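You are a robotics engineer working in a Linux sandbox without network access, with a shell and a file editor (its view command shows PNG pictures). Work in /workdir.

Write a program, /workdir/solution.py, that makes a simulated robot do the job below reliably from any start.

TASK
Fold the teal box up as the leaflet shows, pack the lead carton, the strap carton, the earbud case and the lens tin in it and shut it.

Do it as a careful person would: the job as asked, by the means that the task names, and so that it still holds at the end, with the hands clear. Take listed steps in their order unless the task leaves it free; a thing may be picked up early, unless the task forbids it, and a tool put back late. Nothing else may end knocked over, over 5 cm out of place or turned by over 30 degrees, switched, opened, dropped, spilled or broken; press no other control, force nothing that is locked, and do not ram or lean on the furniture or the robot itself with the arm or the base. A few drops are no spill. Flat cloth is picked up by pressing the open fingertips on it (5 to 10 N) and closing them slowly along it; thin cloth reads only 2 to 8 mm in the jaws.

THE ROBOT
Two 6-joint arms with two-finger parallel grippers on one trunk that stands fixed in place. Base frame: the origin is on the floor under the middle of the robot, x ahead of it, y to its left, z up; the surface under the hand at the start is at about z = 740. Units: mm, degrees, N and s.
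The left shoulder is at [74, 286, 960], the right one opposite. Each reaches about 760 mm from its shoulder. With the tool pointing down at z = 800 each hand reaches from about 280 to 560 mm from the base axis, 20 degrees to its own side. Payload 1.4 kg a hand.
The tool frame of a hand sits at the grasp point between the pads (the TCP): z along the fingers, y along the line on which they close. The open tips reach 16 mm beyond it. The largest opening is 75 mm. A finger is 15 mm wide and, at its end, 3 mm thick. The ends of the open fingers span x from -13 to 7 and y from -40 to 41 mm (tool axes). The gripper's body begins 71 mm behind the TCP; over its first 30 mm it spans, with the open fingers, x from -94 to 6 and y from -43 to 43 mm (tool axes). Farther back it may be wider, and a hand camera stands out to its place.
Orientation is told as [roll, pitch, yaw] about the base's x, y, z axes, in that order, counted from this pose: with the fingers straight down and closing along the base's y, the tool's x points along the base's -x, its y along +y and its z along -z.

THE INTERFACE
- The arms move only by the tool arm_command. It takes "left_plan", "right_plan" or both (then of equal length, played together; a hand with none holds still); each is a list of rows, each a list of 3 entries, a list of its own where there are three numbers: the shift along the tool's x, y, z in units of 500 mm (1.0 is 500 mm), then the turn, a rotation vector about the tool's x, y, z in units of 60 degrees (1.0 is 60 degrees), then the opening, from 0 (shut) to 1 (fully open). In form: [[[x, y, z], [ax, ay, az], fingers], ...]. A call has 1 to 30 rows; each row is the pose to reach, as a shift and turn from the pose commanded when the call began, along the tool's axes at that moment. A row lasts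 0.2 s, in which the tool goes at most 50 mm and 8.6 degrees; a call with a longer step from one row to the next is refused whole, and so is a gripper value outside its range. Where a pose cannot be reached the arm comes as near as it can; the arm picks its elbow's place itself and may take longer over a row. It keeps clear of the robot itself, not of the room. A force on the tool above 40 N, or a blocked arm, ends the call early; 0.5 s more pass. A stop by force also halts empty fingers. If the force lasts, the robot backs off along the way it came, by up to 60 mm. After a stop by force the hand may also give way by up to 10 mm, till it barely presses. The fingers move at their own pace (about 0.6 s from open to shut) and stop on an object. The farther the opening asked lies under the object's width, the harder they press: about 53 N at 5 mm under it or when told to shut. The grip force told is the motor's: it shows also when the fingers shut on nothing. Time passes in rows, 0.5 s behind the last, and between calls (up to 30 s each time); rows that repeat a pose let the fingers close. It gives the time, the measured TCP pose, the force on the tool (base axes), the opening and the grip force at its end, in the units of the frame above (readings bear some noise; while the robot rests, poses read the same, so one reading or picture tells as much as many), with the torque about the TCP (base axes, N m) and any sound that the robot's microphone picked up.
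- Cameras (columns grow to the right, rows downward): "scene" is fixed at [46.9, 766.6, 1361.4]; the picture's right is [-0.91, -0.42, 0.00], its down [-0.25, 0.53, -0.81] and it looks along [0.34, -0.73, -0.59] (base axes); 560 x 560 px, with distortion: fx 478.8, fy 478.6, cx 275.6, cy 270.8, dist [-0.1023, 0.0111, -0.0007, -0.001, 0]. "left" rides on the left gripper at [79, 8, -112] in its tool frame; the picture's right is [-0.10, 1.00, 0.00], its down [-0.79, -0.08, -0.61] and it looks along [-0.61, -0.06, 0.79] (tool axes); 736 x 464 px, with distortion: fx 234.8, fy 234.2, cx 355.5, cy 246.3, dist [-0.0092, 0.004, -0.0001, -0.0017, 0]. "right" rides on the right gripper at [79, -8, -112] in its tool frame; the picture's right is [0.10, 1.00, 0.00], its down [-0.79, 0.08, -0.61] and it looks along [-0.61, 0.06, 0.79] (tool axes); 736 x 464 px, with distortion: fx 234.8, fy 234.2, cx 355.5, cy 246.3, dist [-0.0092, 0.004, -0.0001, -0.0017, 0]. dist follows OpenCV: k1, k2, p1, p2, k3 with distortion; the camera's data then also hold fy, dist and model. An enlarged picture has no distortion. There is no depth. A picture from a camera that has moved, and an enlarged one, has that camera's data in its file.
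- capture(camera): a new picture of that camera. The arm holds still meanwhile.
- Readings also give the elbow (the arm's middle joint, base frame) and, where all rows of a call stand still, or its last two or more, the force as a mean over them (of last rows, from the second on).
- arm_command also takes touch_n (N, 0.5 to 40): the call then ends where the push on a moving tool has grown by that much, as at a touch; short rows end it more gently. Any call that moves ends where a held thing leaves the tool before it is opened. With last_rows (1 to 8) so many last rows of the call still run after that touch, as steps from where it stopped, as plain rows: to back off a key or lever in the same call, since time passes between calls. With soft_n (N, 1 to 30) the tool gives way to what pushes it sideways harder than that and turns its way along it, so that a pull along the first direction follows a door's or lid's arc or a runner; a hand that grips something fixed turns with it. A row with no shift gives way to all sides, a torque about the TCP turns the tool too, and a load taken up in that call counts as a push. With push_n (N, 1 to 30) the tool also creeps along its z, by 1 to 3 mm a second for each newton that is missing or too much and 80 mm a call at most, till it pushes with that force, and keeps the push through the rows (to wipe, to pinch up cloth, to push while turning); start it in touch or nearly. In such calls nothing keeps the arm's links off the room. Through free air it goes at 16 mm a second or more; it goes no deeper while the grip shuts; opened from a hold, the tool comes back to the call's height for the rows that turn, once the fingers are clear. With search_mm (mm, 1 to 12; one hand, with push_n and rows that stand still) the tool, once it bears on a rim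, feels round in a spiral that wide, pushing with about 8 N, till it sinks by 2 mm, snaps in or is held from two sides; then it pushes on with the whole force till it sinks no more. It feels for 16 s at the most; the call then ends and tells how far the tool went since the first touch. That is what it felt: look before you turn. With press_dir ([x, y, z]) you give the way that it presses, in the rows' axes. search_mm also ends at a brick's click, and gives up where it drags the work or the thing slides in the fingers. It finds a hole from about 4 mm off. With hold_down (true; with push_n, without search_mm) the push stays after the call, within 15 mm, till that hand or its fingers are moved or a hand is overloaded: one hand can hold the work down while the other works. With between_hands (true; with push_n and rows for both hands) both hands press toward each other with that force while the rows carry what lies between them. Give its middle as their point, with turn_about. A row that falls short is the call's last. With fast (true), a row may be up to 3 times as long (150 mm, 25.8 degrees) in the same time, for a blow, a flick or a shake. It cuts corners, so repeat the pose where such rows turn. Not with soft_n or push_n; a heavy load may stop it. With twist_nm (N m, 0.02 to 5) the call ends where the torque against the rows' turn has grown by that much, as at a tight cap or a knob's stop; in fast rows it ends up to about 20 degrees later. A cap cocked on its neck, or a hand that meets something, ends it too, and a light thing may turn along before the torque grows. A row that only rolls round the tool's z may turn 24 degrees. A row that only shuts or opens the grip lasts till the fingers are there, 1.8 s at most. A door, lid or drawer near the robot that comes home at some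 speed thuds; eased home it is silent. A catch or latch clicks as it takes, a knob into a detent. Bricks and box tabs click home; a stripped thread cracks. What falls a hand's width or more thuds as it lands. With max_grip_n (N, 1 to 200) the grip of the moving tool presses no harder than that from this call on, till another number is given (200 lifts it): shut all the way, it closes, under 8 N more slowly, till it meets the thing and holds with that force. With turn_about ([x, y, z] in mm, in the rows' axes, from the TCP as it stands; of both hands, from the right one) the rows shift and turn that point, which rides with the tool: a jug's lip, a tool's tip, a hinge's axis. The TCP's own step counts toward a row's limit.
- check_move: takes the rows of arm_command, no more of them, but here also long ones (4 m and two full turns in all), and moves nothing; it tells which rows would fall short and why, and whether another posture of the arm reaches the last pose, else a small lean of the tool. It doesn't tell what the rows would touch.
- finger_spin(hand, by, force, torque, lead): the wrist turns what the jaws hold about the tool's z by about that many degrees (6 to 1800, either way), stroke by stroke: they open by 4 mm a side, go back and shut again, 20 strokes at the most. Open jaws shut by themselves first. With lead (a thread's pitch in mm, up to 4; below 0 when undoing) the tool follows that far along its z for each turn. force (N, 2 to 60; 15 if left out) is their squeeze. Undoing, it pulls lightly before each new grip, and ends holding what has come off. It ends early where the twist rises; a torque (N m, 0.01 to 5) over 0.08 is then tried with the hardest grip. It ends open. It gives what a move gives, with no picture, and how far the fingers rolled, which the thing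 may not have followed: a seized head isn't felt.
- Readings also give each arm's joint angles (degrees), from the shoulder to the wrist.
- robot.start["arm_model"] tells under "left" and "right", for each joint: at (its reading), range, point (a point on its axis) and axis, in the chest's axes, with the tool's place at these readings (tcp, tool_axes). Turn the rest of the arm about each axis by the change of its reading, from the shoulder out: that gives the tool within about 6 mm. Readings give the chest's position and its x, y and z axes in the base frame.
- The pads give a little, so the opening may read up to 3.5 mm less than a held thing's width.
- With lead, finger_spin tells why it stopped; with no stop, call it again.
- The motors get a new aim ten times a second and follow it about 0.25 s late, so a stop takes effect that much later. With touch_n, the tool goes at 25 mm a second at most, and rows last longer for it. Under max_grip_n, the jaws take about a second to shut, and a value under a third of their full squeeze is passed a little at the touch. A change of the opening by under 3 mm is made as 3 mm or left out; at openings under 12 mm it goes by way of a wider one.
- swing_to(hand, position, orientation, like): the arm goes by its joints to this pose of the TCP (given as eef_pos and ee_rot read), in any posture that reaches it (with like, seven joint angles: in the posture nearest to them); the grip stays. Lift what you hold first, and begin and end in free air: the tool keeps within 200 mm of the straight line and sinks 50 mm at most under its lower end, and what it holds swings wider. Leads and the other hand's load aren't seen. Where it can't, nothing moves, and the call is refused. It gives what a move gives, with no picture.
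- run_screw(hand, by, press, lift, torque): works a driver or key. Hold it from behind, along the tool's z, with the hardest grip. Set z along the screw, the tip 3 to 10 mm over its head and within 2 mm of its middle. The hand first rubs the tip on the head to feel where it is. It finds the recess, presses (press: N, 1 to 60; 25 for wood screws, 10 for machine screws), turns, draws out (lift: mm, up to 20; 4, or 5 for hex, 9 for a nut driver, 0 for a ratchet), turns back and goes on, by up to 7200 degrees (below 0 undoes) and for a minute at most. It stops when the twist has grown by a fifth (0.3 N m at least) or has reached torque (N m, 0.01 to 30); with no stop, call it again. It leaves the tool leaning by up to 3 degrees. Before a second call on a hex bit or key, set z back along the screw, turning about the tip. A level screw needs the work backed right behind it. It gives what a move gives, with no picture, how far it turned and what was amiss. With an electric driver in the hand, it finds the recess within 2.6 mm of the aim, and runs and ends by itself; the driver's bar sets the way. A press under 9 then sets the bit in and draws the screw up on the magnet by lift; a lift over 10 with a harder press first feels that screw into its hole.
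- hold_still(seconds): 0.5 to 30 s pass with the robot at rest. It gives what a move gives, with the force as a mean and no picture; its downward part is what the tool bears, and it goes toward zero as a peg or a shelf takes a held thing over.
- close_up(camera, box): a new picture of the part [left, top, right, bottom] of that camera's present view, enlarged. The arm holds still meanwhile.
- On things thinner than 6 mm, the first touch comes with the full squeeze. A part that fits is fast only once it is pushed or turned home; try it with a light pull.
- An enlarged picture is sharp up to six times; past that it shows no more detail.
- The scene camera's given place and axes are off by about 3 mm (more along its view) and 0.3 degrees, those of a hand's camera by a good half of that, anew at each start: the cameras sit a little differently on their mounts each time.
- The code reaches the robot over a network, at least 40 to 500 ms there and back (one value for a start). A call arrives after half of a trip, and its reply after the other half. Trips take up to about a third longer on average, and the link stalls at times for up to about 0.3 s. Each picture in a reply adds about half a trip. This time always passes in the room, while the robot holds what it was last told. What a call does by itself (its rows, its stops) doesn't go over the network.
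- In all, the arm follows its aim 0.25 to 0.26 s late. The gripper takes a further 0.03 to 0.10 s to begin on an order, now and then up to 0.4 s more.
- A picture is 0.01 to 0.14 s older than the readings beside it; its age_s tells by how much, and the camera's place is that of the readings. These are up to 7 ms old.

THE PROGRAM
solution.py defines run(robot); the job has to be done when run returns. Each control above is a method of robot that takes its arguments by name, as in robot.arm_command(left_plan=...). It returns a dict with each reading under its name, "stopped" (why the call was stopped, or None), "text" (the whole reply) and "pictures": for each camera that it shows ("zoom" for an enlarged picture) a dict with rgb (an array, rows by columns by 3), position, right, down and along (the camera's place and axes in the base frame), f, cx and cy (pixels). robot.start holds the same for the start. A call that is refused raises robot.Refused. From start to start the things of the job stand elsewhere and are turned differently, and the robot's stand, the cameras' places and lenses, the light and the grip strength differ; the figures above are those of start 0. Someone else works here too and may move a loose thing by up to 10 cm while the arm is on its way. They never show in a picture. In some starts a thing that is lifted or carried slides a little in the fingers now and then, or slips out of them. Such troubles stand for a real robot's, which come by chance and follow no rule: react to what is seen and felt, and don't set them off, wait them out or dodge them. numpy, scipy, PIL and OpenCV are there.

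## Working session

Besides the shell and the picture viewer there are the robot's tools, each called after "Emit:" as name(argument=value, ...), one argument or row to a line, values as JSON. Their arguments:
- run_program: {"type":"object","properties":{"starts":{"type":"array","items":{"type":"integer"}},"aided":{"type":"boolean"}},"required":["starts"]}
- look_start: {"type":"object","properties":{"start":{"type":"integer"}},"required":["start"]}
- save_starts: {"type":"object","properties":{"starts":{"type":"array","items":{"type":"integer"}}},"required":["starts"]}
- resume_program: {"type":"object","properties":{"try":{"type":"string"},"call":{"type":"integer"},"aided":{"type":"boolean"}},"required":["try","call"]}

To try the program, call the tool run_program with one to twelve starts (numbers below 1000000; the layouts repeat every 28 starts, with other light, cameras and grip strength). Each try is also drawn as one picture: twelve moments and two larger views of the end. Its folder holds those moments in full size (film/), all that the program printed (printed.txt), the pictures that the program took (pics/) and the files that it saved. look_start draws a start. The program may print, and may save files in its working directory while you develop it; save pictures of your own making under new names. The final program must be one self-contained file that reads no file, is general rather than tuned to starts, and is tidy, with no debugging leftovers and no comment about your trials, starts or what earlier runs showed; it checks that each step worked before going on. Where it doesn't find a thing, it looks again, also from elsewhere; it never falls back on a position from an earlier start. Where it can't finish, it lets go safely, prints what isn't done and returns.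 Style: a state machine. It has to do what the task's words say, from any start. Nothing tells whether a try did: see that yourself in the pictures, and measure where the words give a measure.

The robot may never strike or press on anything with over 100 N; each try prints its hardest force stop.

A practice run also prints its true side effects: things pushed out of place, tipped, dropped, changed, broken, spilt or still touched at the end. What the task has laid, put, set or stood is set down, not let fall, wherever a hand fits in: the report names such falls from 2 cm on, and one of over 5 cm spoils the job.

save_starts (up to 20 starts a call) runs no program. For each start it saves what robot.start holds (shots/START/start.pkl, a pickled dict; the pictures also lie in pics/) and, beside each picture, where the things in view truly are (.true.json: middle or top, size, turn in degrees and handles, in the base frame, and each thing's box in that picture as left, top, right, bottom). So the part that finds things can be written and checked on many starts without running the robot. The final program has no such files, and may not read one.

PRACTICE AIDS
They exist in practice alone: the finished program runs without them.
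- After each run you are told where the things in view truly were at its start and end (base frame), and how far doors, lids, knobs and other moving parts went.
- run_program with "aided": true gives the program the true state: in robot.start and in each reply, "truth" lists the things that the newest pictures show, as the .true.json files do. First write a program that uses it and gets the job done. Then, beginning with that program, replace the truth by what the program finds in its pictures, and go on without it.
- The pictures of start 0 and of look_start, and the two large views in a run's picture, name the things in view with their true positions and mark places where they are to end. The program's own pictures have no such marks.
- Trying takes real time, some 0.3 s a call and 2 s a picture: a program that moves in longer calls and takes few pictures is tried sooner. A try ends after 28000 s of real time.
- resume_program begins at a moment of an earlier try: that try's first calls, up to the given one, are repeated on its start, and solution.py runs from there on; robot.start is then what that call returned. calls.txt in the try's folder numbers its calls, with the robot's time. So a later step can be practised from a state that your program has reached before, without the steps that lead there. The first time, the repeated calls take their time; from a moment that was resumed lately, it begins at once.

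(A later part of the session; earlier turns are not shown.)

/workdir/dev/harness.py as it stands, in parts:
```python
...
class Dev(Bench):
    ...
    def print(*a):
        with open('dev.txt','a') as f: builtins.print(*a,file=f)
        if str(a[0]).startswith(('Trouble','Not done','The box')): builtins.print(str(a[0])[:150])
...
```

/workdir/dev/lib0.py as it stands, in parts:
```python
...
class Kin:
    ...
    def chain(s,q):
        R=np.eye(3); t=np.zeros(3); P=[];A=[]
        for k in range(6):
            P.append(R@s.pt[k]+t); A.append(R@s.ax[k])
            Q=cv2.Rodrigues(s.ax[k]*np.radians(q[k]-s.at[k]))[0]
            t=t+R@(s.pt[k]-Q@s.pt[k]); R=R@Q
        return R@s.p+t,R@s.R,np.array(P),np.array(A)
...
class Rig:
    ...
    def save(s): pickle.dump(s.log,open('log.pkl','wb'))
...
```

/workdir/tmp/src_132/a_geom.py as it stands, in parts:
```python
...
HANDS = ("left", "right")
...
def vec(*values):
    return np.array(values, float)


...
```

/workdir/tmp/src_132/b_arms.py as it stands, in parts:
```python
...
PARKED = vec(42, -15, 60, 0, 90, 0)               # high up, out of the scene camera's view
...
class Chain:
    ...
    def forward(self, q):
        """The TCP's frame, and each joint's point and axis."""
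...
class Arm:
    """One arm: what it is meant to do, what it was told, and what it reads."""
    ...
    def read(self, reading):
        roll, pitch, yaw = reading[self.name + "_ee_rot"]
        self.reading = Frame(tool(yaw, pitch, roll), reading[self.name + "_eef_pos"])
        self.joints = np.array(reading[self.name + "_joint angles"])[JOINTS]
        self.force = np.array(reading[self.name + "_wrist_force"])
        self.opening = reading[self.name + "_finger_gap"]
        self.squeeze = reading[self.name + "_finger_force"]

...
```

```bash
cd /workdir && cat src/d_bench.py
```

```text
# ---------------------------------------------------------------- the bench

KEPT = 0.585            # share of a fold that a crease keeps
SETTING = 6.0           # seconds that it takes to set
CLEAR = 120.0           # height at which the fingertips pass over the walls
GRIND = 0.45            # friction of the card on the table

# Joint angles at which a hand's camera sees the middle of the table, each time from another side.
POSTURES = {
    "left": ((50, 20, 105, 15, 115, 100), (35, 35, 60, 65, 85, 75), (-10, 10, 105, 60, 50, 35),
             (-15, 5, 105, 55, 70, -10), (45, 5, 130, 50, 125, -75)),
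    "right": ((55, 25, 95, 30, 115, 20), (10, 5, 125, 15, 60, -15), (10, 20, 100, 30, 55, -40),
              (5, 25, 95, 40, 50, -20), (-5, 20, 125, 70, 40, 35)),
}


def leaning(camera_side, lean=0.0):
    """Fingers down, the camera on the given side, and the hand leaning to that side."""
    return tool(heading(camera_side) - 180, -lean)


def finger(tip, R, side, gap, push=ZERO):
    """The way point that puts the fingertip on the given side of the hand at tip."""
    half = R[:, 1] * np.sign(R[:, 1] @ side) * gap / 2
    return At(tip - half, R, gap, push, half)


def drawn_back(at, length):
    return at._replace(tip=at.tip - at.R[:, 2] * length)


class Bench:
    """The arms, and what is known of the table, the box and the things."""

    def __init__(self, robot):
        self.arms = Arms(robot)
        self.left, self.right = self.arms.left, self.arms.right
        self.scene = Picture(robot.start["pictures"]["scene"])
        self.edge = None            # x of the table's near edge
        self.box = Frame(t=W * TABLE_Z)
        self.angles = dict.fromkeys(HINGES, 0.0)
        self.back_set = False
        self.pinches = 0            # holds on the front wall since it was last pressed home
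        self.things = {}
        self.packed = set()
        self.misses = Counter()     # attempts in a row that have not got a thing or a flap into the hand
        self.turns = Counter()      # attempts to pack each thing

    def panel(self, name, **angles):
        """Where a panel is in the box's frame, with these hinges at other angles."""
        return panel_frames(WORLD, {**self.angles, **angles})[name]

    def in_box(self, at):
        """A way point of the base frame, in the box's frame."""
        return at._replace(tip=self.box.inverse()(at.tip), R=self.box.R.T @ at.R)

    def tip(self, arm):
        return arm.aim_in(self.box).t

    def own_side(self, arm):
        return V * np.sign(self.box.R[1, 1]) * (1 if arm is self.left else -1)

    def choose(self, arm, plan, options):
        """The first option for which the arm reaches all of the plan's way points."""
        for option in options:
            if arm.reaches(self.box, plan(option)):
                return option
        raise Trouble(f"the {arm.name} hand cannot reach the place")

    # ---- moving

    def move(self, arm, *way, **options):
        self.arms.move(self.box, {arm: way}, **options)

    def wait(self, seconds=SETTING):
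        self.arms.call("hold_still", seconds=seconds)

    def drawn_in(self, arm, at):
        """The way point, moved towards the shoulder or away from it as far as the arm needs."""
        home = unit((self.box.inverse()(arm.chain.points[0]) - at.tip) * (1, 1, 0))
        shift = self.choose(arm, lambda shift: [at._replace(tip=at.tip + home * shift)],
                            (0, 15, -15, 30, -30, 45, -45, 60, 80, 100))
        return at._replace(tip=at.tip + home * shift)

    def rise(self, arm, height=CLEAR):
        now = arm.aim_in(self.box)
        if now.t[2] < height - 10:
            self.move(arm, At(push=ZERO), self.drawn_in(arm, At(now.t + W * (height - now.t[2]), now.R)), speed=25)

    def travel(self, arm, at, height=CLEAR):
        """Up, over and down to a way point."""
        self.rise(arm, height)
        above = at._replace(tip=at.tip + W * max(height - at.tip[2], 0))
        self.arms.swing(self.box, {arm: self.drawn_in(arm, above)})
        self.move(arm, at)

    def park(self, *arms):
        """Take the arms up and away, the higher hand first."""
        for arm in sorted(arms, key=lambda arm: -self.tip(arm)[2]):
            if np.abs(arm.aim - PARKED).max() > 1:
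                self.rise(arm)
                self.arms.play({arm: arm.by_joints(PARKED, arm.gap)})
            if arm.astray:
                self.arms.anchor(arm)

    def let_all_go(self):
        """Open both hands where they are, draw them back and park them."""
        for arm in (self.right, self.left):
            arm.start_over()
            now = arm.aim_in(self.box)
            if arm.opening > 25 and arm.squeeze > 10:
                self.attempt(self.move, arm, At(now.t * (1, 1, 0) + W * 8), speed=8)
            if arm.opening > 0.5:
                self.attempt(self.move, arm, *[At(gap=min(OPEN, arm.opening + 22))] * 4, max_grip_n=200)
            now = arm.aim_in(self.box)
            if now.t[2] < 260:
                self.attempt(self.move, arm, drawn_back(At(now.t + W * 8, now.R), 50), speed=12)
                self.attempt(self.rise, arm, 230)
            self.attempt(self.arms.play, {arm: arm.by_joints(PARKED, arm.gap)})
            self.attempt(self.arms.anchor, arm)

    def attempt(self, action, *arguments, **options):
        try:
            action(*arguments, **options)
        except SETBACKS:
            self.left.start_over()
            self.right.start_over()

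    # ---- looking

    def overview(self, middle, reach):
        """An enlarged picture of the scene camera that takes in a part of the table."""
        self.park(self.left, self.right)
        corners = self.scene.project(middle + vec(*reach) * list(product((-1, 1), (-1, 1), (0, 1))))
        low, high = np.maximum(corners.min(0), 0), np.minimum(corners.max(0), self.scene.width)
        half = (high - low).max() / 2
        centre = np.clip((low + high) / 2, half, self.scene.width - half)
        return self.arms.picture("scene", [*(centre - half), *(centre + half)])

    def view_from(self, arm, x, y, lean=15):
        """A picture of that hand, from high over a place on the table."""
        home = unit((arm.chain.points[0] - vec(x, y, 0)) * (1, 1, 0))
        views = [self.in_box(At(vec(x, y, TABLE_Z + 245) + home * nearer, leaning(home, lean + more), OPEN))
                 for more in (0, 6, 12, 18) for nearer in (0, 30, -30)]
        self.travel(arm, self.choose(arm, lambda at: [at], views))
        return self.arms.picture(arm.name)

    def locate(self, ranges={}):
        """Find the box afresh, the hinges given being anywhere in their ranges; the hands' cameras stand in for the scene's."""
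        self.park(self.left, self.right)
        self.scene = self.arms.picture("scene")
        yaws = range(0, 360, 45) if self.edge is None else self.box.yaw + vec(0, -35, 35)
        for arm, place in ((None, None), (self.left, (340, 160)), (self.right, (340, -90))):
            picture = self.view_from(arm, *place) if arm else self.scene
            self.park(self.left, self.right)
            pose, merit = find_box(picture, self.angles, ranges, yaws)
            if merit > 0.4:
                fit = measure_box(picture if arm else self.overview(pose(V * 50), (170, 240, 60)), pose, self.angles, ranges)
                if fit.share > 0.5:
                    self.box = fit.pose.laid_flat()
                    return fit
        raise Trouble("the box is not to be seen")

    def look(self, arm, ranges={}):
        """Find the box, and the angles of the hinges given, in a picture of that hand."""
        fit = measure_box(self.arms.picture(arm.name), self.box.laid_flat(), self.angles, ranges)
        if not fit.good:
            raise Trouble(f"the {arm.name} hand does not see the box as expected")
        self.box = fit.pose
        self.angles.update({name: fit.angles[name] for name in ranges})

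    def examine(self, ranges, views):
        """Find the box, and measure its hinges from one of the views; failing that, the first measure has to do."""
        fits = [self.locate(ranges)]
        for at, arm in [(at, arm) for at in views for arm in (self.right, self.left) if arm.reaches(self.box, [at])][:2]:
            self.travel(arm, at, 150)
            close = measure_box(self.arms.picture(arm.name), self.box, self.angles, ranges)
            self.park(arm)
            if close.good:
                fits.append(close)
                break
        ears = {name: agreed_angle(fits, name, *ranges[name]) for name in ranges if name.endswith("ear")}
        note("ears", *ears.values())
        self.angles = {**fits[-1].angles, **ears, **(LOCKED if fits[-1].angles["front"] > UPRIGHT else {})}

    def calibrate(self):
        """Find how far the joints and the scene camera are off, from pictures of the flat blank."""
        before, views = self.locate().pose, []
        for k, arm in enumerate((self.left, self.right)):
            for posture in POSTURES[arm.name]:
                self.arms.play({arm: arm.by_joints(vec(*posture), 0.0)})
                picture = self.arms.picture(arm.name)
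                fit = measure_box(picture, aligned(picture, self.box, self.angles), self.angles, {}, ROUGH)
                if fit.matched > 100 and fit.share > 0.7:
                    views.append((k, arm.chain, arm.joints - arm.chain.offsets, arm.tip_in(fit.pose) @ Frame(t=-W * TIP)))
            self.park(arm)
        seen = self.locate().pose
        if apart(before, seen)[0] > 4 or min(sum(view[0] == k for view in views) for k in (0, 1)) < 3:
            raise Trouble("the pictures of the blank do not agree")

        def box_at(shift):
            return Frame.on_table(*(vec(*seen.t[:2], seen.yaw) + shift))

        def misses(values):
            parts = [values / np.r_[[2.0] * 12, 8, 8, 1]]
            for k, chain, joints, tcp in views:
                reckoned, sighted = chain.forward(joints + values[6 * k:6 * k + 6])[0], box_at(values[12:]) @ tcp
                parts += [reckoned.t - sighted.t, 4 * to_rotvec(reckoned.R @ sighted.R.T)]
            return np.concatenate(parts)

        best = least_squares(misses, np.zeros(15), loss="soft_l1")
        note("calibrated", len(views), best.x, np.sqrt(np.mean(best.fun[15:] ** 2)))
        self.left.chain.offsets, self.right.chain.offsets = best.x[:6], best.x[6:12]
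        self.arms.scene_correction = box_at(best.x[12:]) @ seen.inverse() @ self.arms.scene_correction

    # ---- holding and shifting the box

    @staticmethod
    def check_grip(arm, thickness=CARD):
        if not -2.0 < arm.opening - thickness < 3.5 or arm.opening < 1:
            raise Trouble(f"the {arm.name} hand has not got the card between its pads")

    def bear_down(self, arm, at, force):
        """Press with that force where the hand stands; the readings correct the first guess."""
        self.move(arm, *[at._replace(push=-W * push) for push in (0, 0, 1, 2, 3.5, force * 0.8)], speed=3)
        force = force * 0.8 + np.clip(force - arm.force[2], -8, 8)
        self.move(arm, At(push=-W * force, lever=at.lever))
        return force

    def press_on(self, arm, at, force):
        """Come down on the card along the fingers, and press; returns the force told."""
        self.travel(arm, drawn_back(at, 90), 100)
        self.look(arm)
        self.move(arm, at._replace(tip=at.tip + W * 12))
        return self.bear_down(arm, at, force)

    def hold(self, arm, spot, force, leans=(22, 27, 32, 16, 10)):
        """Hold the box down at a spot with the shut fingers; returns the force told."""
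        def way(lean):
            at = At(spot + W * (CARD + 6 * sin(lean)), leaning(self.own_side(arm), lean), 0.0)
            return at, drawn_back(at, 90)

        return self.press_on(arm, way(self.choose(arm, way, leans))[0], force)

    def against(self, arm, way, holder, force, **options):
        """Lead one hand along the way while the holder takes up its push."""
        counter = [At(push=-W * force - 0.5 * at.push * (1, 1, 0)) for at in way]
        self.arms.move(self.box, {arm: way, holder: counter}, **options)

    def slide(self, goal):
        """Slide the flat blank to a place, with the fingertips on its bottom; it does not turn that way."""
        arm, follows = self.left, 0.7       # the share of the hand's way that the card goes along
        for _ in range(5):
            start, distance = self.box.t, np.linalg.norm(goal - self.box.t)
            if distance < 18:
                return
            shift = self.box.R.T @ unit(goal - start) * min(distance / follows, 130)
            home = unit(self.box.inverse()(arm.chain.points[0]) * (1, 1, 0))

            def way(option):
                nearer, lean, bearing = option
                on = At(V * 25 + home * nearer + W * (CARD + 6 * sin(lean)), leaning(turn(W, bearing) @ home, lean), 0.0)
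                return [on._replace(tip=on.tip + step) for step in (ZERO, shift, W * 80, shift + W * 80)]

            on, end = way(self.choose(arm, way, product((0, 40), (15, 25, 5, 33), (0, 30, -30))))[:2]
            down = self.press_on(arm, on, 10)
            self.move(arm, At(push=unit(shift) * GRIND * 10 - W * down), At(end.tip), At(push=-W * down), At(push=ZERO), speed=12)
            self.locate()
            follows = np.clip(np.linalg.norm(self.box.t - start) / np.linalg.norm(shift), 0.5, 1)
        raise Trouble("the blank does not slide to its place")

    def on_the_way(self, at, goal):
        """Way points for a hand that holds the box and brings it to a pose."""
        count = int(max(vec(*apart(self.box, goal)) / (40, 12))) + 1
        steps = [self.box.inverse() @ between(self.box, goal, share) for share in np.arange(1, count + 1) / count]
        return [At(step(at.tip), step.R @ at.R, push=ZERO) for step in steps]

    def carry(self, arm, goal):
        """Bring the box to a pose over the table, by what the hand has in its grip."""
        held = arm.aim_in(self.box)
        self.move(arm, *self.on_the_way(At(held.t, held.R), goal), speed=12, spin=4)
        self.box = goal
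        self.arms.settle(arm)
```

```bash
cd /workdir && cat src/b_arms.py && cat src/h_job.py
```

```text
# -------------------------------------------------------------------- arms

JOINTS = [0, 1, 3, 4, 5, 6]                       # the readings that belong to moving joints
JOINT_PLAY = vec(0.27, 1.05, 0.8, 0.78, 0.78, 0.75)  # degrees by which friction holds a joint back
JOINT_SAG = vec(0.0, 0.1, 0.17, 0.05, 0.1, 0.0)
JOINT_STIFFNESS = vec(80, 80, 80, 11, 11, 11)     # N m / rad
STRAIGHT_ELBOW = 30.0
SPARE = vec(5, 5, 26, 6, 6, 6)                    # joint travel that a plan leaves unused
STRETCHED = vec(5, 5, 12, 4, 6, 5)                # the least of it, for a hand that does not push
MOST_BEND = vec(105, 23)                          # mm and degrees by which a command may lead the tool
HULL = vec((0, 0, 0), (79, 0, -112), (-60, 0, -90), (0, 0, -185))   # TCP, camera, gripper, wrist
STAND = vec(205, 180, 230, 200)                   # how near in x these may come to the robot's stand
PARKED = vec(42, -15, 60, 0, 90, 0)               # high up, out of the scene camera's view
TIP = 16.0                                        # fingertips beyond the TCP
OPEN = 75.0

# A way point: the middle between the fingertips, the tool axes, the opening, the force that the
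# hand is to exert and its point of attack seen from that middle. None keeps the last value.
At = namedtuple("At", "tip R gap push lever", defaults=(None, None, None, None, ZERO))


class Chain:
    """Kinematics of one arm, from the model that the robot tells."""

    def __init__(self, model, chest):
        self.zero = np.array(model["at"])[JOINTS]
        self.offsets = np.zeros(6)      # by which the joints truly stand beyond their readings
        self.low, self.high = np.array(model["range"], float)[JOINTS].T
        self.low[2] = STRAIGHT_ELBOW
        self.points = chest(np.array(model["point"])[JOINTS])
        self.axes = np.array([unit(chest.R @ a) for a in np.array(model["axis"])[JOINTS]])
        axes = Rotation.from_matrix(np.array(model["tool_axes"]).T).as_matrix()
        self.tcp = chest @ Frame(axes, model["tcp"])

    def forward(self, q):
        """The TCP's frame, and each joint's point and axis."""
        R, t, points, axes = np.eye(3), ZERO, [], []
        for point, axis, angle in zip(self.points, self.axes, q + self.offsets - self.zero):
            points.append(R @ point + t)
            axes.append(R @ axis)
            Q = from_rotvec(axis * angle)
            R, t = R @ Q, t + R @ (point - Q @ point)
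        return Frame(R, t) @ self.tcp, np.array(points), np.array(axes)

    def as_read(self, q):
        """The TCP's frame as the robot itself reckons it."""
        return self.forward(q - self.offsets)[0]

    def bend(self, q, load):
        """By how much the command has to lead the joints, for the fingertips to exert a load."""
        tcp, points, axes = self.forward(q)
        torque = np.cross(axes, (tcp(W * TIP) - points) / 1000) @ load[:3] + axes @ load[3:]
        bend = np.degrees(torque / JOINT_STIFFNESS)
        return bend / max(1.0, *(apart(tcp, self.forward(q + bend)[0]) / MOST_BEND))

    def inverse(self, goal, q, margin=1.0):
        """Joint angles near q for a TCP frame, and how far they miss it."""
        for _ in range(30):
            tcp, points, axes = self.forward(q)
            miss = np.r_[goal.t - tcp.t, np.radians(to_rotvec(goal.R @ tcp.R.T)) * 200]
            if np.linalg.norm(miss) < 0.1:
                break
            J = np.vstack([np.cross(axes, tcp.t - points).T, axes.T * 200])
            step = np.degrees(np.linalg.solve(J.T @ J + 25 * np.eye(6), J.T @ miss))
            q = np.clip(q + step * min(1, 20 / np.abs(step).max()), self.low + margin, self.high - np.minimum(margin, 6))
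        return q, np.linalg.norm(miss)

    def solve(self, goal, margin=1.0):
        """Like inverse, from the usual elbow-up posture."""
        shoulder = self.points[0]
        bearing = heading(goal.t - shoulder)
        roll = wrap(heading(goal.R[:, 1]) - 90 - bearing)
        mirror = np.sign(shoulder[1])
        return self.inverse(goal, vec(-mirror * bearing, 40, 95, 35, 90, np.clip(mirror * roll, -110, 110)), margin)


class Arm:
    """One arm: what it is meant to do, what it was told, and what it reads."""

    def __init__(self, name, reading):
        self.name = name
        chest = Frame(np.array(reading["chest axes"]).T, reading["chest position"])
        self.chain = Chain(reading["arm_model"][name], chest)
        self.gap = OPEN
        self.read(reading)
        self.told, self.astray = self.reading, False
        self.start_over()

    def read(self, reading):
        roll, pitch, yaw = reading[self.name + "_ee_rot"]
        self.reading = Frame(tool(yaw, pitch, roll), reading[self.name + "_eef_pos"])
        self.joints = np.array(reading[self.name + "_joint angles"])[JOINTS]
        self.force = np.array(reading[self.name + "_wrist_force"])
        self.opening = reading[self.name + "_finger_gap"]
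        self.squeeze = reading[self.name + "_finger_force"]

    def start_over(self):
        self.aim = self.joints
        self.sense, self.trim, self.load = np.zeros(6), np.zeros(6), np.zeros(6)

    def correction(self):
        """What turns a pose that the robot tells for this hand into the true one."""
        return self.chain.forward(self.joints)[0] @ self.chain.as_read(self.joints).inverse()

    def tip_in(self, frame):
        """The frame of the fingertips' middle, as measured, in the given frame."""
        return frame.inverse() @ self.correction() @ self.reading @ Frame(t=W * TIP)

    def aim_in(self, frame):
        return frame.inverse() @ self.chain.forward(self.aim)[0] @ Frame(t=W * TIP)

    @staticmethod
    def tcp_for(frame, tip, R):
        return frame @ Frame(R, tip - TIP * R[:, 2])

    @staticmethod
    def load_for(frame, at):
        return np.r_[frame.R @ at.push, frame.R @ np.cross(at.lever, at.push) / 1000]

    def row(self, q, load, gap):
        """The pose to tell so that the soft, sticky joints come to q and exert the load."""
        self.sense = np.clip(self.sense + (q - self.aim) / 0.12, -1, 1)
        self.aim, self.load, self.gap = q, load, gap
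        told = q + JOINT_PLAY * self.sense - JOINT_SAG + self.trim + self.chain.bend(q, load)
        return self.chain.as_read(np.clip(told, self.chain.low + 0.5, self.chain.high - 0.5)), gap

    def stations(self, frame, way):
        """Fingertip frame, load and opening: now and at each way point."""
        result = [(self.aim_in(frame), self.load, self.gap)]
        for at in way:
            now, load, gap = result[-1]
            if at.push is not None:
                load = self.load_for(frame, at)
            result.append((Frame(now.R if at.R is None else at.R, now.t if at.tip is None else at.tip),
                           load, gap if at.gap is None else at.gap))
        return result

    def along(self, frame, stations, counts):
        """Joint angles, loads and openings for straight lines between the stations."""
        q, steps = self.aim, []
        for (now, load, gap), (goal, new_load, new_gap), count in zip(stations, stations[1:], counts):
            for s in np.arange(1, count + 1) / count:
                tip = between(now, goal, s)
                q, miss = self.chain.inverse(self.tcp_for(frame, tip.t, tip.R), q)
                if miss > 6:
                    raise Trouble(f"the {self.name} hand cannot reach {frame(tip.t).round()}")
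                steps.append((q, load + s * (new_load - load), gap + s * (new_gap - gap) if new_gap else 0.0))
        return steps

    def reaches(self, frame, way, spare=SPARE):
        """Whether all way points are in reach, clear of the stand and with some joint travel to spare."""
        for at in way:
            goal = self.tcp_for(frame, at.tip, at.R)
            if not self.clear(goal):
                return False
            q, miss = self.chain.solve(goal, spare)
            if at.push is not None:
                goal = self.chain.forward(q + self.chain.bend(q, self.load_for(frame, at)))[0]
            if miss > 1 or not self.clear(goal):
                return False
        return True

    @staticmethod
    def clear(tcp):
        x, _, z = tcp(HULL).T
        return (x + 0.4 * np.maximum(812 - z, 0) > STAND).all()

    def across(self, frame, at):
        """The same for a swing by the joints, through free air."""
        goal = self.tcp_for(frame, at.tip, at.R)
        q, miss = self.chain.solve(goal)
        if miss > 6:
            raise Trouble(f"the {self.name} hand cannot reach {goal.t.round()}")
        return self.by_joints(q, self.gap if at.gap is None else at.gap)

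    def by_joints(self, q, gap):
        count = int(np.ceil(max(np.abs(q - self.aim) / vec(4, 4, 4, 6, 6, 7)) + 1e-6))
        return [(self.aim + s * (q - self.aim), np.zeros(6), gap) for s in np.arange(1, count + 1) / count]


class Arms:
    """Sends the motions of both arms and takes their pictures."""

    def __init__(self, robot):
        self.robot = robot
        self.left, self.right = (Arm(name, robot.start) for name in HANDS)
        self.scene_correction = WORLD
        self.clicks = 0

    def call(self, control, **arguments):
        try:
            reply = getattr(self.robot, control)(**arguments)
        except self.robot.Refused as refusal:
            raise Trouble(f"the robot refused: {refusal}") from None
        if "left_eef_pos" in reply:
            self.left.read(reply)
            self.right.read(reply)
        self.clicks += str(reply.get("heard")).count("click")
        return reply

    def move(self, frame, ways, speed=20.0, spin=6.0, **options):
        """Lead the arms of the dict through their way points, in step; speeds are per row."""
        stations = {arm: arm.stations(frame, way) for arm, way in ways.items()}
        counts = np.ones(max(map(len, ways.values())), int)
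        for own in stations.values():
            for k, ((now, load, _), (goal, new_load, _)) in enumerate(zip(own, own[1:])):
                shift, swing = apart(now, goal)
                rows = max(shift / speed, swing / spin, np.linalg.norm((new_load - load)[:3]) / 5)
                counts[k] = max(counts[k], np.ceil(rows - 1e-3))
        self.play({arm: arm.along(frame, own, counts) for arm, own in stations.items()}, **options)

    def swing(self, frame, goals):
        self.play({arm: arm.across(frame, at) for arm, at in goals.items()})

    def settle(self, arm):
        """Take out what the joints' friction has left of a move."""
        miss = arm.aim - arm.joints
        off = np.abs(miss) > vec(0.12, 0.12, 0.15, 0.35, 0.35, 0.6)
        if off.any():
            onward = off & (miss * arm.sense > 0.9 * np.abs(miss))
            arm.trim = np.where(onward, miss, 0.0)
            arm.sense = np.where(off, np.sign(miss), arm.sense)
            self.play({arm: [(arm.aim, arm.load, arm.gap)] * 2})
            arm.trim = np.zeros(6)

    def play(self, steps, **options):
        self.send({arm: [arm.row(*step) for step in own] for arm, own in self.eased(steps).items()}, options)

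    def send(self, poses, options, goes=4):
        """Tell poses and openings; that card slips from between open fingers is no reason to give up."""
        rows = self.short_rows(poses)
        while rows:
            part, plans = rows[:30], {}
            for arm in poses:
                back = arm.told.inverse()
                plans[arm.name + "_plan"] = [[(back(pose.t) / 500).tolist(), (to_rotvec(back.R @ pose.R) / 60).tolist(),
                                              float(np.clip(gap / OPEN, 0, 1))]
                                             for pose, gap in (row[arm] for row in part)]
            reply = self.call("arm_command", **plans, **options)
            why = reply["stopped"] or next((line for line in reply["text"].splitlines() if "out of reach" in line), None)
            if why:
                idle = {arm: [(arm.told, arm.gap)] for arm in (self.left, self.right) if arm not in poses and reply["stopped"]}
                for arm in (*poses, *idle):     # a stop makes both arms forget what they were told
                    arm.told, arm.astray = arm.reading, True
                slip = re.search(r"row (\d+) \((\w+) hand\): the held thing left", why)
                if not (goes and slip):
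                    raise Trouble(f"a move ended early: {why}")
                hand, rest = getattr(self, slip[2]), rows[min(int(slip[1]), len(part)) - 1:]
                if min(hand.opening, rest[0][hand][1] if hand in poses else hand.gap) <= 6:
                    raise Trouble(f"the {hand.name} hand has lost what it held")
                if idle:
                    self.send(idle, {}, 0)
                return self.send({arm: [row[arm] for row in rest] for arm in poses}, options, goes - 1)
            for arm in poses:
                arm.told = part[-1][arm][0]
            rows = rows[30:]

    def anchor(self, arm):
        """Tell the arm its pose outright, so that both agree on it after a move that ended early."""
        roll, pitch, yaw = Rotation.from_matrix(arm.told.R @ TOOL_DOWN).as_euler("xyz", degrees=True)
        arm.astray = False
        self.call("swing_to", hand=arm.name, position=arm.told.t.tolist(), orientation=[roll, pitch, yaw])

    @staticmethod
    def eased(steps):
        """The steps, divided where a stretched arm would move its joints fast under a load."""
        last, result = {arm: (arm.aim, arm.load) for arm in steps}, {arm: [] for arm in steps}
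        for k in range(max(map(len, steps.values()))):
            goal = {arm: own[min(k, len(own) - 1)] for arm, own in steps.items()}
            count = 1 + int(max(np.abs(q - last[arm][0])[1:3].max() / np.interp(q[2], (60, 100), (1.0, 3.5))
                                * (np.linalg.norm(load[:3]) > 8) for arm, (q, load, _) in goal.items()))
            for arm, (q, load, gap) in goal.items():
                result[arm] += [(q + s * (last[arm][0] - q), load + s * (last[arm][1] - load), gap)
                                for s in np.arange(count)[::-1] / count]
                last[arm] = q, load
        return result

    @staticmethod
    def short_rows(poses):
        """Rows for all arms together, none longer than the robot takes them."""
        last, rows = {arm: arm.told for arm in poses}, []
        for k in range(max(map(len, poses.values()))):
            goal = {arm: own[min(k, len(own) - 1)] for arm, own in poses.items()}
            count = int(np.max([vec(*apart(last[arm], goal[arm][0])) / (48, 8.4) for arm in poses])) + 1
            rows += [{arm: (between(last[arm], pose, s), gap) for arm, (pose, gap) in goal.items()}
                     for s in np.arange(1, count + 1) / count]
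            last = {arm: pose for arm, (pose, _) in goal.items()}
        return rows

    def picture(self, camera, box=None):
        if box is None:
            picture = Picture(self.call("capture", camera=camera)["pictures"][camera])
        else:
            picture = Picture(self.call("close_up", camera=camera, box=[float(b) for b in box])["pictures"]["zoom"])
        picture.camera = (getattr(self, camera).correction() if camera in HANDS else self.scene_correction) @ picture.camera
        return picture


# -------------------------------------------------------- the state machine

def look_round(bench):
    """Find the box and the table's near edge."""
    bench.calibrate()
    bench.locate()
    table = bench.scene.from_above(Frame.on_table(500, 150, 0), (400, 350))
    covered = table(bench.scene.tints()["wood"] | (bench.scene.teal > 0.25)).mean(0)
    bench.edge = 100 + np.argmax(covered > 0.35)
    note("edge", bench.edge)


AT_FRONT = pointing_at(vec(24, -70, 30), (38, 30, 22), 150)
AT_LID = pointing_at(vec(24, -10, 30), (38, 30, 22), 165)
AT_BOX = pointing_at(vec(10, -40, 30), (30, 22), 200)

# What a state does, how its work is told to be done, the hinges to measure after it and from where,
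# and the states that it builds on.
State = namedtuple("State", "action done ranges views needs", defaults=({}, (), ()))
LID = {"front": (44, 94), "back": (10, 70), "lid": (-6, 34)}
WINGS = ("left wing", "right wing")
TRAY = ["lock the front wall", "raise the back wall"]


def beyond(name, angle):
    return lambda bench: bench.angles[name] > angle


def side_state(name):
    return State(lambda bench: fold_side(bench, name), beyond(name, STANDS),
                 {name: (0, 120), **dict.fromkeys(ears_of(name), (-80, 15))}, from_above(name))


def ear_state(name):
    return State(lambda bench: fold_ear(bench, name), beyond(name, STANDS - 4),
                 {name: EAR, PANELS[name].parent: (56, 104)}, from_above(name))


def wing_state(name):
    return State(lambda bench: fold_wing(bench, name), beyond(name, STANDS), {**LID, name: (-10, 110)}, AT_LID, TRAY)


STATES = {
    "find the box": State(look_round, lambda bench: bench.edge is not None),
    "turn the box round": State(turn_round, lambda bench: not turning(bench), {"right side": (0, 100)}, from_above("right side")),
    "fold the near side wall": side_state("left side"),
    "fold the far side wall": side_state("right side"),
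    "turn the near back ear in": ear_state("left back ear"),
    "turn the far back ear in": ear_state("right back ear"),
    "turn the near front ear in": ear_state("left front ear"),
    "turn the far front ear in": ear_state("right front ear"),
    "fold the front wall": State(raise_front, beyond("front", 27), {"front": (0, 70), "inner": (-10, 70)}, AT_FRONT),
    "lock the front wall": State(lock_front, lambda bench: bench.angles["front"] > UPRIGHT and bench.arms.clicks >= 2,
                                 {"front": (20, 94), "inner": (0, 140)}, AT_FRONT),
    "crease the back wall": State(crease_back, beyond("back", 20), {**LID, "back": (0, 60)}, AT_LID, TRAY[:1]),
    "raise the back wall": State(raise_back, lambda bench: bench.back_set and bench.angles["back"] > 25, LID, AT_LID,
                                 [TRAY[0], "crease the back wall"]),
    "fold the near wing": wing_state("left wing"),
    "fold the far wing": wing_state("right wing"),
    "fold the flap": State(fold_flap, beyond("flap", 38), {**LID, "flap": (-10, 90)}, AT_LID, TRAY),
    "pack the things": State(pack, lambda bench: len(bench.packed) == len(THINGS), LID, AT_LID, TRAY[:1]),
    "shut the lid": State(shut, lambda bench: bench.angles["back"] + bench.angles["lid"] > 174,
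                          {"back": (10, 92), "lid": (-10, 100), "flap": (10, 90), **dict.fromkeys(WINGS, (40, 104))},
                          AT_BOX, TRAY + ["fold the near wing", "fold the far wing", "fold the flap"]),
}
TRIES = 8


def following(bench, name):
    """The first state from this one on that is not done, or else one that it builds on and that has come undone."""
    def first_undone(names):
        return next((other for other in names if not STATES[other].done(bench)), None)

    name = first_undone(list(STATES)[list(STATES).index(name):])
    while name and first_undone(STATES[name].needs):
        name = first_undone(STATES[name].needs)
    return name


def carry_out(bench, name):
    """Go from state to state. Each ends with the hands clear and with a look at what it has done."""
    tries = Counter()
    while name and tries[name] < TRIES:
        tries[name] += 1
        try:
            try:
                STATES[name].action(bench)
                bench.park(bench.left, bench.right)
            except SETBACKS as trouble:
                print(f"Trouble in '{name}': {trouble}.")
                bench.let_all_go()
            bench.examine(STATES[name].ranges, STATES[name].views)
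            name = following(bench, name)
        except SETBACKS as trouble:
            print(f"Trouble after '{name}': {trouble}.")
            bench.let_all_go()
    if name:
        names = list(STATES)
        print("Not done: " + ", ".join(names[names.index(name):]) + ".")
    else:
        print("The box is folded, packed and shut.")


def run(robot):
    carry_out(Bench(robot), "find the box")
```

```bash
cd /workdir && cat src/a_geom.py && cat dev/t86.py && cat tmp/d1.txt tmp/d2.txt; ls runs | grep ^132
```

```text
"""Fold a mailer box from its flat blank, pack four things in it and shut it.

The job is a state machine (STATES, at the end of this file). A model of the blank's panels and creases is
fitted to the pictures; that tells where the box is, and after each state whether its fold has taken.
Lengths are in mm, angles in degrees, forces in N.
"""

import re
from collections import Counter, namedtuple
from functools import cache
from itertools import product

import cv2
import numpy as np
from scipy.ndimage import map_coordinates
from scipy.optimize import least_squares
from scipy.spatial.distance import cdist
from scipy.spatial.transform import Rotation

TABLE_Z = 740.0
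U, V, W = np.eye(3)
ZERO = np.zeros(3)
TOOL_DOWN = np.diag([-1.0, 1.0, -1.0])
HANDS = ("left", "right")


class Trouble(Exception):
    """A step cannot be done or did not work."""


SETBACKS = (Trouble, ValueError, cv2.error)     # the latter two come from pictures that make no sense


# ---------------------------------------------------------------- geometry

def vec(*values):
    return np.array(values, float)


def unit(a):
    return a / np.linalg.norm(a)


def sin(deg):
    return np.sin(np.radians(deg))


def cos(deg):
    return np.cos(np.radians(deg))


def wrap(deg, period=360.0):
    return (deg + period / 2) % period - period / 2


def from_rotvec(deg):
    return cv2.Rodrigues(np.radians(np.asarray(deg, float)))[0]


def to_rotvec(R):
    return np.degrees(Rotation.from_matrix(R).as_rotvec())


def turn(axis, deg):
    return from_rotvec(unit(np.asarray(axis, float)) * deg)


def heading(direction):
    return np.degrees(np.arctan2(direction[1], direction[0]))


def tool(yaw, pitch=0.0, roll=0.0):
    """Tool axes for the angles in which the robot reads its orientation."""
    return turn(W, yaw) @ turn(V, pitch) @ turn(U, roll) @ TOOL_DOWN


class Frame:
    """A rigid placement: local coordinates to outer ones."""

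    def __init__(self, R=np.eye(3), t=ZERO):
        self.R, self.t = np.array(R, float), np.array(t, float)

    def __call__(self, points):
        return np.asarray(points, float) @ self.R.T + self.t

    def __matmul__(self, other):
        return Frame(self.R @ other.R, self(other.t))

    def inverse(self):
        return Frame(self.R.T, -self.R.T @ self.t)

    @staticmethod
    def about(point, R):
        return Frame(R, point - R @ point)

    @staticmethod
    def on_table(x, y, yaw):
        return Frame(turn(W, yaw), (x, y, TABLE_Z))

    @property
    def yaw(self):
        return heading(self.R[:, 0])

    def laid_flat(self):
        return Frame.on_table(*self.t[:2], self.yaw)


WORLD = Frame()


def apart(a, b):
    """Distance and angle between two frames."""
    return np.linalg.norm(b.t - a.t), np.linalg.norm(to_rotvec(b.R @ a.R.T))


def between(a, b, share):
    return Frame(from_rotvec(share * to_rotvec(b.R @ a.R.T)) @ a.R, a.t + share * (b.t - a.t))


exec(open('/workdir/dev/load.py').read())
from PIL import Image
def note(*a): pass
def pic(run,start,n):
    f=glob.glob(f'/workdir/runs/{run:03d}_start{start}/pics/{n:03d}_*.png')[0]
    d=json.load(open(f[:-4]+'.json')); d['rgb']=np.array(Image.open(f).convert('RGB')); return Picture(d),f
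if __name__=='__main__':
    run,start=int(sys.argv[1]),int(sys.argv[2])
    ang=dict.fromkeys(HINGES,0.0)
    P,_=pic(run,start,6); pose,merit=find_box(P,ang,{},range(0,360,45)); print(pose.t,pose.yaw,merit)
    P,_=pic(run,start,7); fit=measure_box(P,pose,ang,{}); print(fit.pose.t,fit.pose.yaw,fit.matched,fit.share); box=fit.pose.laid_flat()
    for n in (10,12,15,17,20,26,28,31,33,36):
        P,f=pic(run,start,n); fit=measure_box(P,box,ang,{},ROUGH); print(f[-14:],fit.pose.t.round(),round(fit.pose.yaw,1),fit.matched,round(fit.share,2))
    P,_=pic(run,start,40); pose,merit=find_box(P,ang,{},range(0,360,45)); print(pose.t,pose.yaw,merit)
    P,_=pic(run,start,41); fit=measure_box(P,pose,ang,{}); print(fit.pose.t,fit.pose.yaw,fit.matched,fit.share)
0 0 252 ok 
1 1 240 ok 
2 2 266 ok 
3 3 252 ok 
4 4 289 ok 
56 0 248 ok 
57 1 249 ok 
58 2 266 ok 
59 3 252 ok 
60 4 296 ok 
132_start119
132_start120
132_start121
132_start122
132_start123
132_start124
132_start125
132_start126
132_start127
132_start128
132_start129
132_start130
```

```bash
cd /workdir && python3 - <<'E'
import glob,json
from PIL import Image
import numpy as np
ims=[]
for s in (129,125):
    fs=sorted(glob.glob(f'runs/132_start{s}/pics/*_scene.png'),key=lambda f:int(f.split('/')[-1].split('_')[0]))
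    print(s,len(fs),[f.split('/')[-1] for f in fs[-3:]])
    d=json.load(open(fs[1][:-4]+'.json')); print({k:d[k] for k in ('position','along')})
    for f in (fs[1],fs[len(fs)//2],fs[-1]):
        ims.append(Image.open(f).convert('RGB'))
W=Image.new('RGB',(560*3,560*2))
for i,im in enumerate(ims): W.paste(im,((i%3)*560,(i//3)*560))
W.save('tmp/a.png')
# camera positions across all starts
seen={}
for f in glob.glob('runs/*/pics/00[0-9]_scene.json'):
    s=int(f.split('start')[1].split('/')[0]); seen[s]=np.round(json.load(open(f))['position'])
for s in sorted(seen): print(s,s%28,seen[s],end=' | ')
E
```

```text
129 29 ['755_scene.png', '904_scene.png', '950_scene.png']
{'position': [-128.6, -437.9, 1646.5], 'along': [0.5532, 0.3831, -0.7397]}
125 29 ['760_scene.png', '915_scene.png', '987_scene.png']
{'position': [260.8, -662.0, 1612.2], 'along': [0.1539, 0.7138, -0.6833]}
0 0 [  47.  767. 1361.] | 1 1 [ 289.  706. 1585.] | 2 2 [ 154.  939. 1814.] | 3 3 [ 290.  953. 1354.] | 4 4 [ 113.  853. 1808.] | 5 5 [  38.  642. 1631.] | 6 6 [ 349. -741. 1402.] | 7 7 [ 224. -618. 1668.] | 8 8 [ 231.  709. 1599.] | 9 9 [ 351.  592. 1588.] | 10 10 [-203. 1343. 1843.] | 11 11 [ 276.  630. 1688.] | 12 12 [ 353.  678. 1587.] | 13 13 [ 180.  877. 1381.] | 14 14 [ 354.  871. 1350.] | 15 15 [ -47.  880. 1863.] | 16 16 [ 213.  927. 1372.] | 17 17 [ 375.  621. 1669.] | 18 18 [ 252.  602. 1596.] | 19 19 [  79. 1287. 2084.] | 20 20 [  30. -747. 1929.] | 21 21 [ 126. 1075. 1598.] | 23 23 [ 314.  599. 1668.] | 24 24 [ 205. 1001. 1446.] | 25 25 [ 325.  534. 1592.] | 26 26 [ -95. 1320. 1867.] | 31 3 [ -70. 1032. 1741.] | 39 11 [  93.  767. 1477.] | 42 14 [ 159. -489. 1689.] | 43 15 [ -67. 1006. 1667.] | 44 16 [ 101.  868. 1399.] | 50 22 [ 140.  853. 1441.] | 53 25 [ 232.  714. 1367.] | 96 12 [ 318.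  737. 1528.] | 97 13 [ 162.  839. 1414.] | 98 14 [ 341.  831. 1409.] | 99 15 [ 285.  751. 1557.] | 100 16 [ 108.  807. 1494.] | 101 17 [ 371.  760. 1554.] | 102 18 [ 114.  604. 1562.] | 103 19 [ 386.  863. 1486.] | 104 20 [-342. 1061. 2157.] | 105 21 [-119. 1395. 1754.] | 106 22 [ 258.  850. 1481.] | 107 23 [ -71. 1007. 1581.] | 108 24 [-155. 1570. 1821.] | 109 25 [  10.  850. 1658.] | 110 26 [ 294.  820. 1364.] | 111 27 [-116.  709. 1876.] | 112 0 [ 150.  777. 1402.] | 113 1 [  98.  663. 1588.] | 114 2 [ 214.  829. 1398.] | 115 3 [  68.  680. 1630.] | 116 4 [ 295.  662. 1560.] | 117 5 [ 184.  906. 1412.] | 118 6 [  49.  634. 1405.] | 119 7 [  89. 1030. 1554.] | 120 8 [-157. 1455. 1745.] | 121 9 [ 475.  765. 1387.] | 122 10 [  46.  768. 1415.] | 123 11 [ 166.  865. 1408.] | 124 12 [  44. 1062. 1607.] | 125 13 [ 261. -662. 1612.] | 126 14 [ 120.  750. 1375.] | 127 15 [-255. 1387. 1757.] | 128 16 [ -60. 1094. 1642.] | 129 17 [-129. -438. 1646.] | 130 18 [ 313.  669. 1533.] | 
```

View /workdir/tmp/a.png

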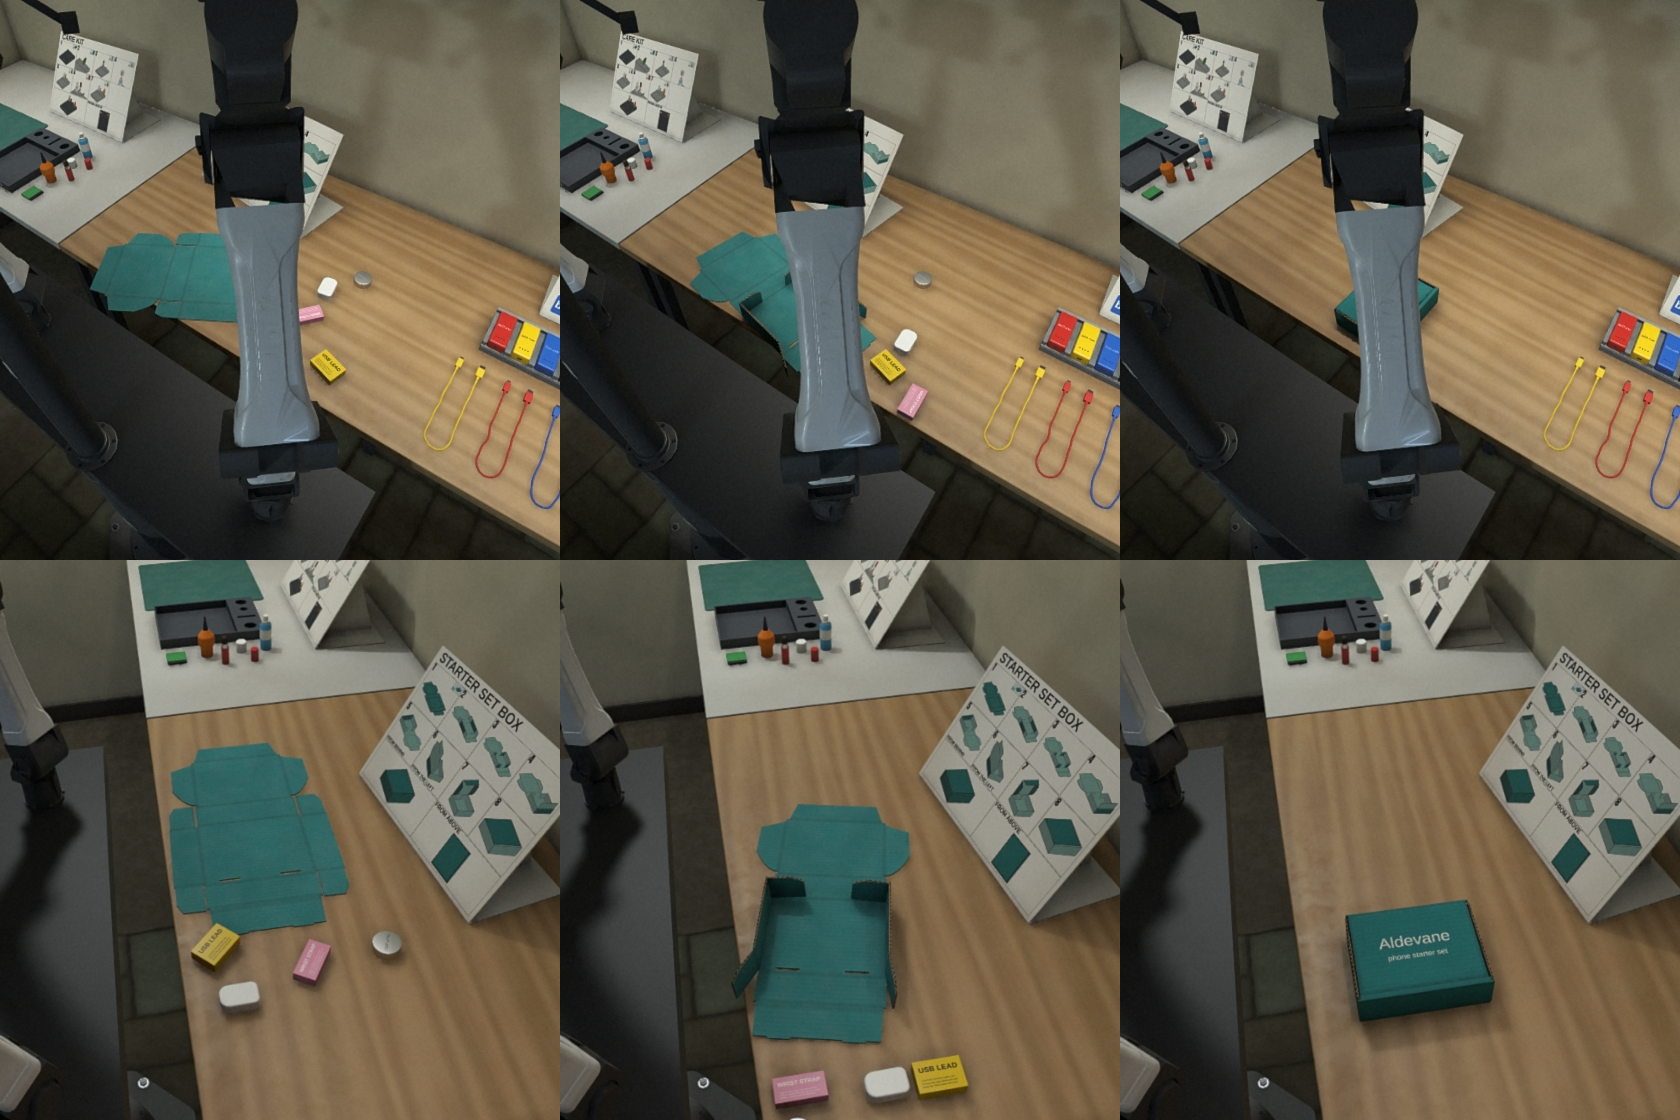

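```bash
cd /workdir && cat dev/load.py && grep -n "PARKED" src/*.py && cat > dev/t140.py <<'E'
exec(open('/workdir/dev/load.py').read())
import pickle
def note(*a): pass
f=sorted(glob.glob('/workdir/shots/*/start.pkl'))[0]
st=pickle.load(open(f,'rb'))
arms=[Arm(n,st) for n in HANDS]
for a in arms:
    print(a.name,a.chain.low,a.chain.high)
    for q in (PARKED,vec(0,-15,60,0,90,0),vec(-30,-15,60,0,90,0),vec(70,-15,60,0,90,0)):
        tcp,p,_=a.chain.forward(q); print(q,p.round().tolist(),tcp.t.round())
E
python3 dev/t140.py
```

```text
import glob,pickle,json,sys
for f in sorted(glob.glob('/workdir/src/[a-y]_*.py')): exec(compile(open(f).read(),f,'exec'))
STATE=None
exec(compile(open('/workdir/dev/harness.py').read(),'harness','exec'))
def state(tr,n):
    d=undump(pickle.load(open(glob.glob(f'/workdir/runs/{tr:03d}_*/state_{n}.pkl')[0],'rb')))
    G=Bench.__new__(Bench); G.__dict__.update(d); return G
src/b_arms.py:13:PARKED = vec(42, -15, 60, 0, 90, 0)               # high up, out of the scene camera's view
src/d_bench.py:102:            if np.abs(arm.aim - PARKED).max() > 1:
src/d_bench.py:104:                self.arms.play({arm: arm.by_joints(PARKED, arm.gap)})
src/d_bench.py:121:            self.attempt(self.arms.play, {arm: arm.by_joints(PARKED, arm.gap)})
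left [-148.  -88.   30.  -88.    2. -118.] [173. 118. 175.  88. 178. 118.]
[ 42. -15.  60.   0.  90.   0.] [[60.0, 300.0, 919.0], [75.0, 287.0, 960.0], [24.0, 332.0, 1215.0], [121.0, 245.0, 1431.0], [140.0, 228.0, 1511.0], [179.0, 193.0, 1508.0]] [ 271.  110. 1570.]
[  0. -15.  60.   0.  90.   0.] [[60.0, 300.0, 919.0], [80.0, 300.0, 960.0], [12.0, 300.0, 1215.0], [143.0, 300.0, 1431.0], [167.0, 300.0, 1511.0], [220.0, 300.0, 1508.0]] [ 344.  300. 1570.]
[-30. -15.  60.   0.  90.   0.] [[60.0, 300.0, 919.0], [77.0, 310.0, 960.0], [18.0, 276.0, 1215.0], [132.0, 341.0, 1431.0], [153.0, 353.0, 1511.0], [199.0, 380.0, 1508.0]] [ 306.  442. 1570.]
[ 70. -15.  60.   0.  90.   0.] [[60.0, 300.0, 919.0], [67.0, 281.0, 960.0], [44.0, 345.0, 1215.0], [88.0, 222.0, 1431.0], [97.0, 200.0, 1511.0], [115.0, 150.0, 1508.0]] [ 157.   34. 1570.]
right [-148.  -88.   30.  -88.    2. -118.] [173. 118. 175.  88. 178. 118.]
[ 42. -15.  60.   0.  90.   0.] [[60.0, -300.0, 919.0], [75.0, -287.0, 960.0], [24.0, -332.0, 1215.0], [121.0, -245.0, 1431.0], [140.0, -228.0, 1511.0], [179.0, -193.0, 1508.0]] [ 271. -110. 1569.]
[  0. -15.  60.   0.  90.   0.] [[60.0, -300.0, 919.0], [80.0, -300.0, 960.0], [12.0, -300.0, 1215.0], [143.0, -300.0, 1431.0], [167.0, -300.0, 1511.0], [220.0, -300.0, 1508.0]] [ 344. -300. 1569.]
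[-30. -15.  60.   0.  90.   0.] [[60.0, -300.0, 919.0], [77.0, -310.0, 960.0], [18.0, -276.0, 1215.0], [132.0, -341.0, 1431.0], [153.0, -353.0, 1511.0], [198.0, -380.0, 1508.0]] [ 306. -442. 1569.]
[ 70. -15.  60.   0.  90.   0.] [[60.0, -300.0, 919.0], [67.0, -281.0, 960.0], [44.0, -345.0, 1215.0], [88.0, -222.0, 1431.0], [97.0, -200.0, 1511.0], [115.0, -150.0, 1508.0]] [ 157.  -34. 1569.]
```

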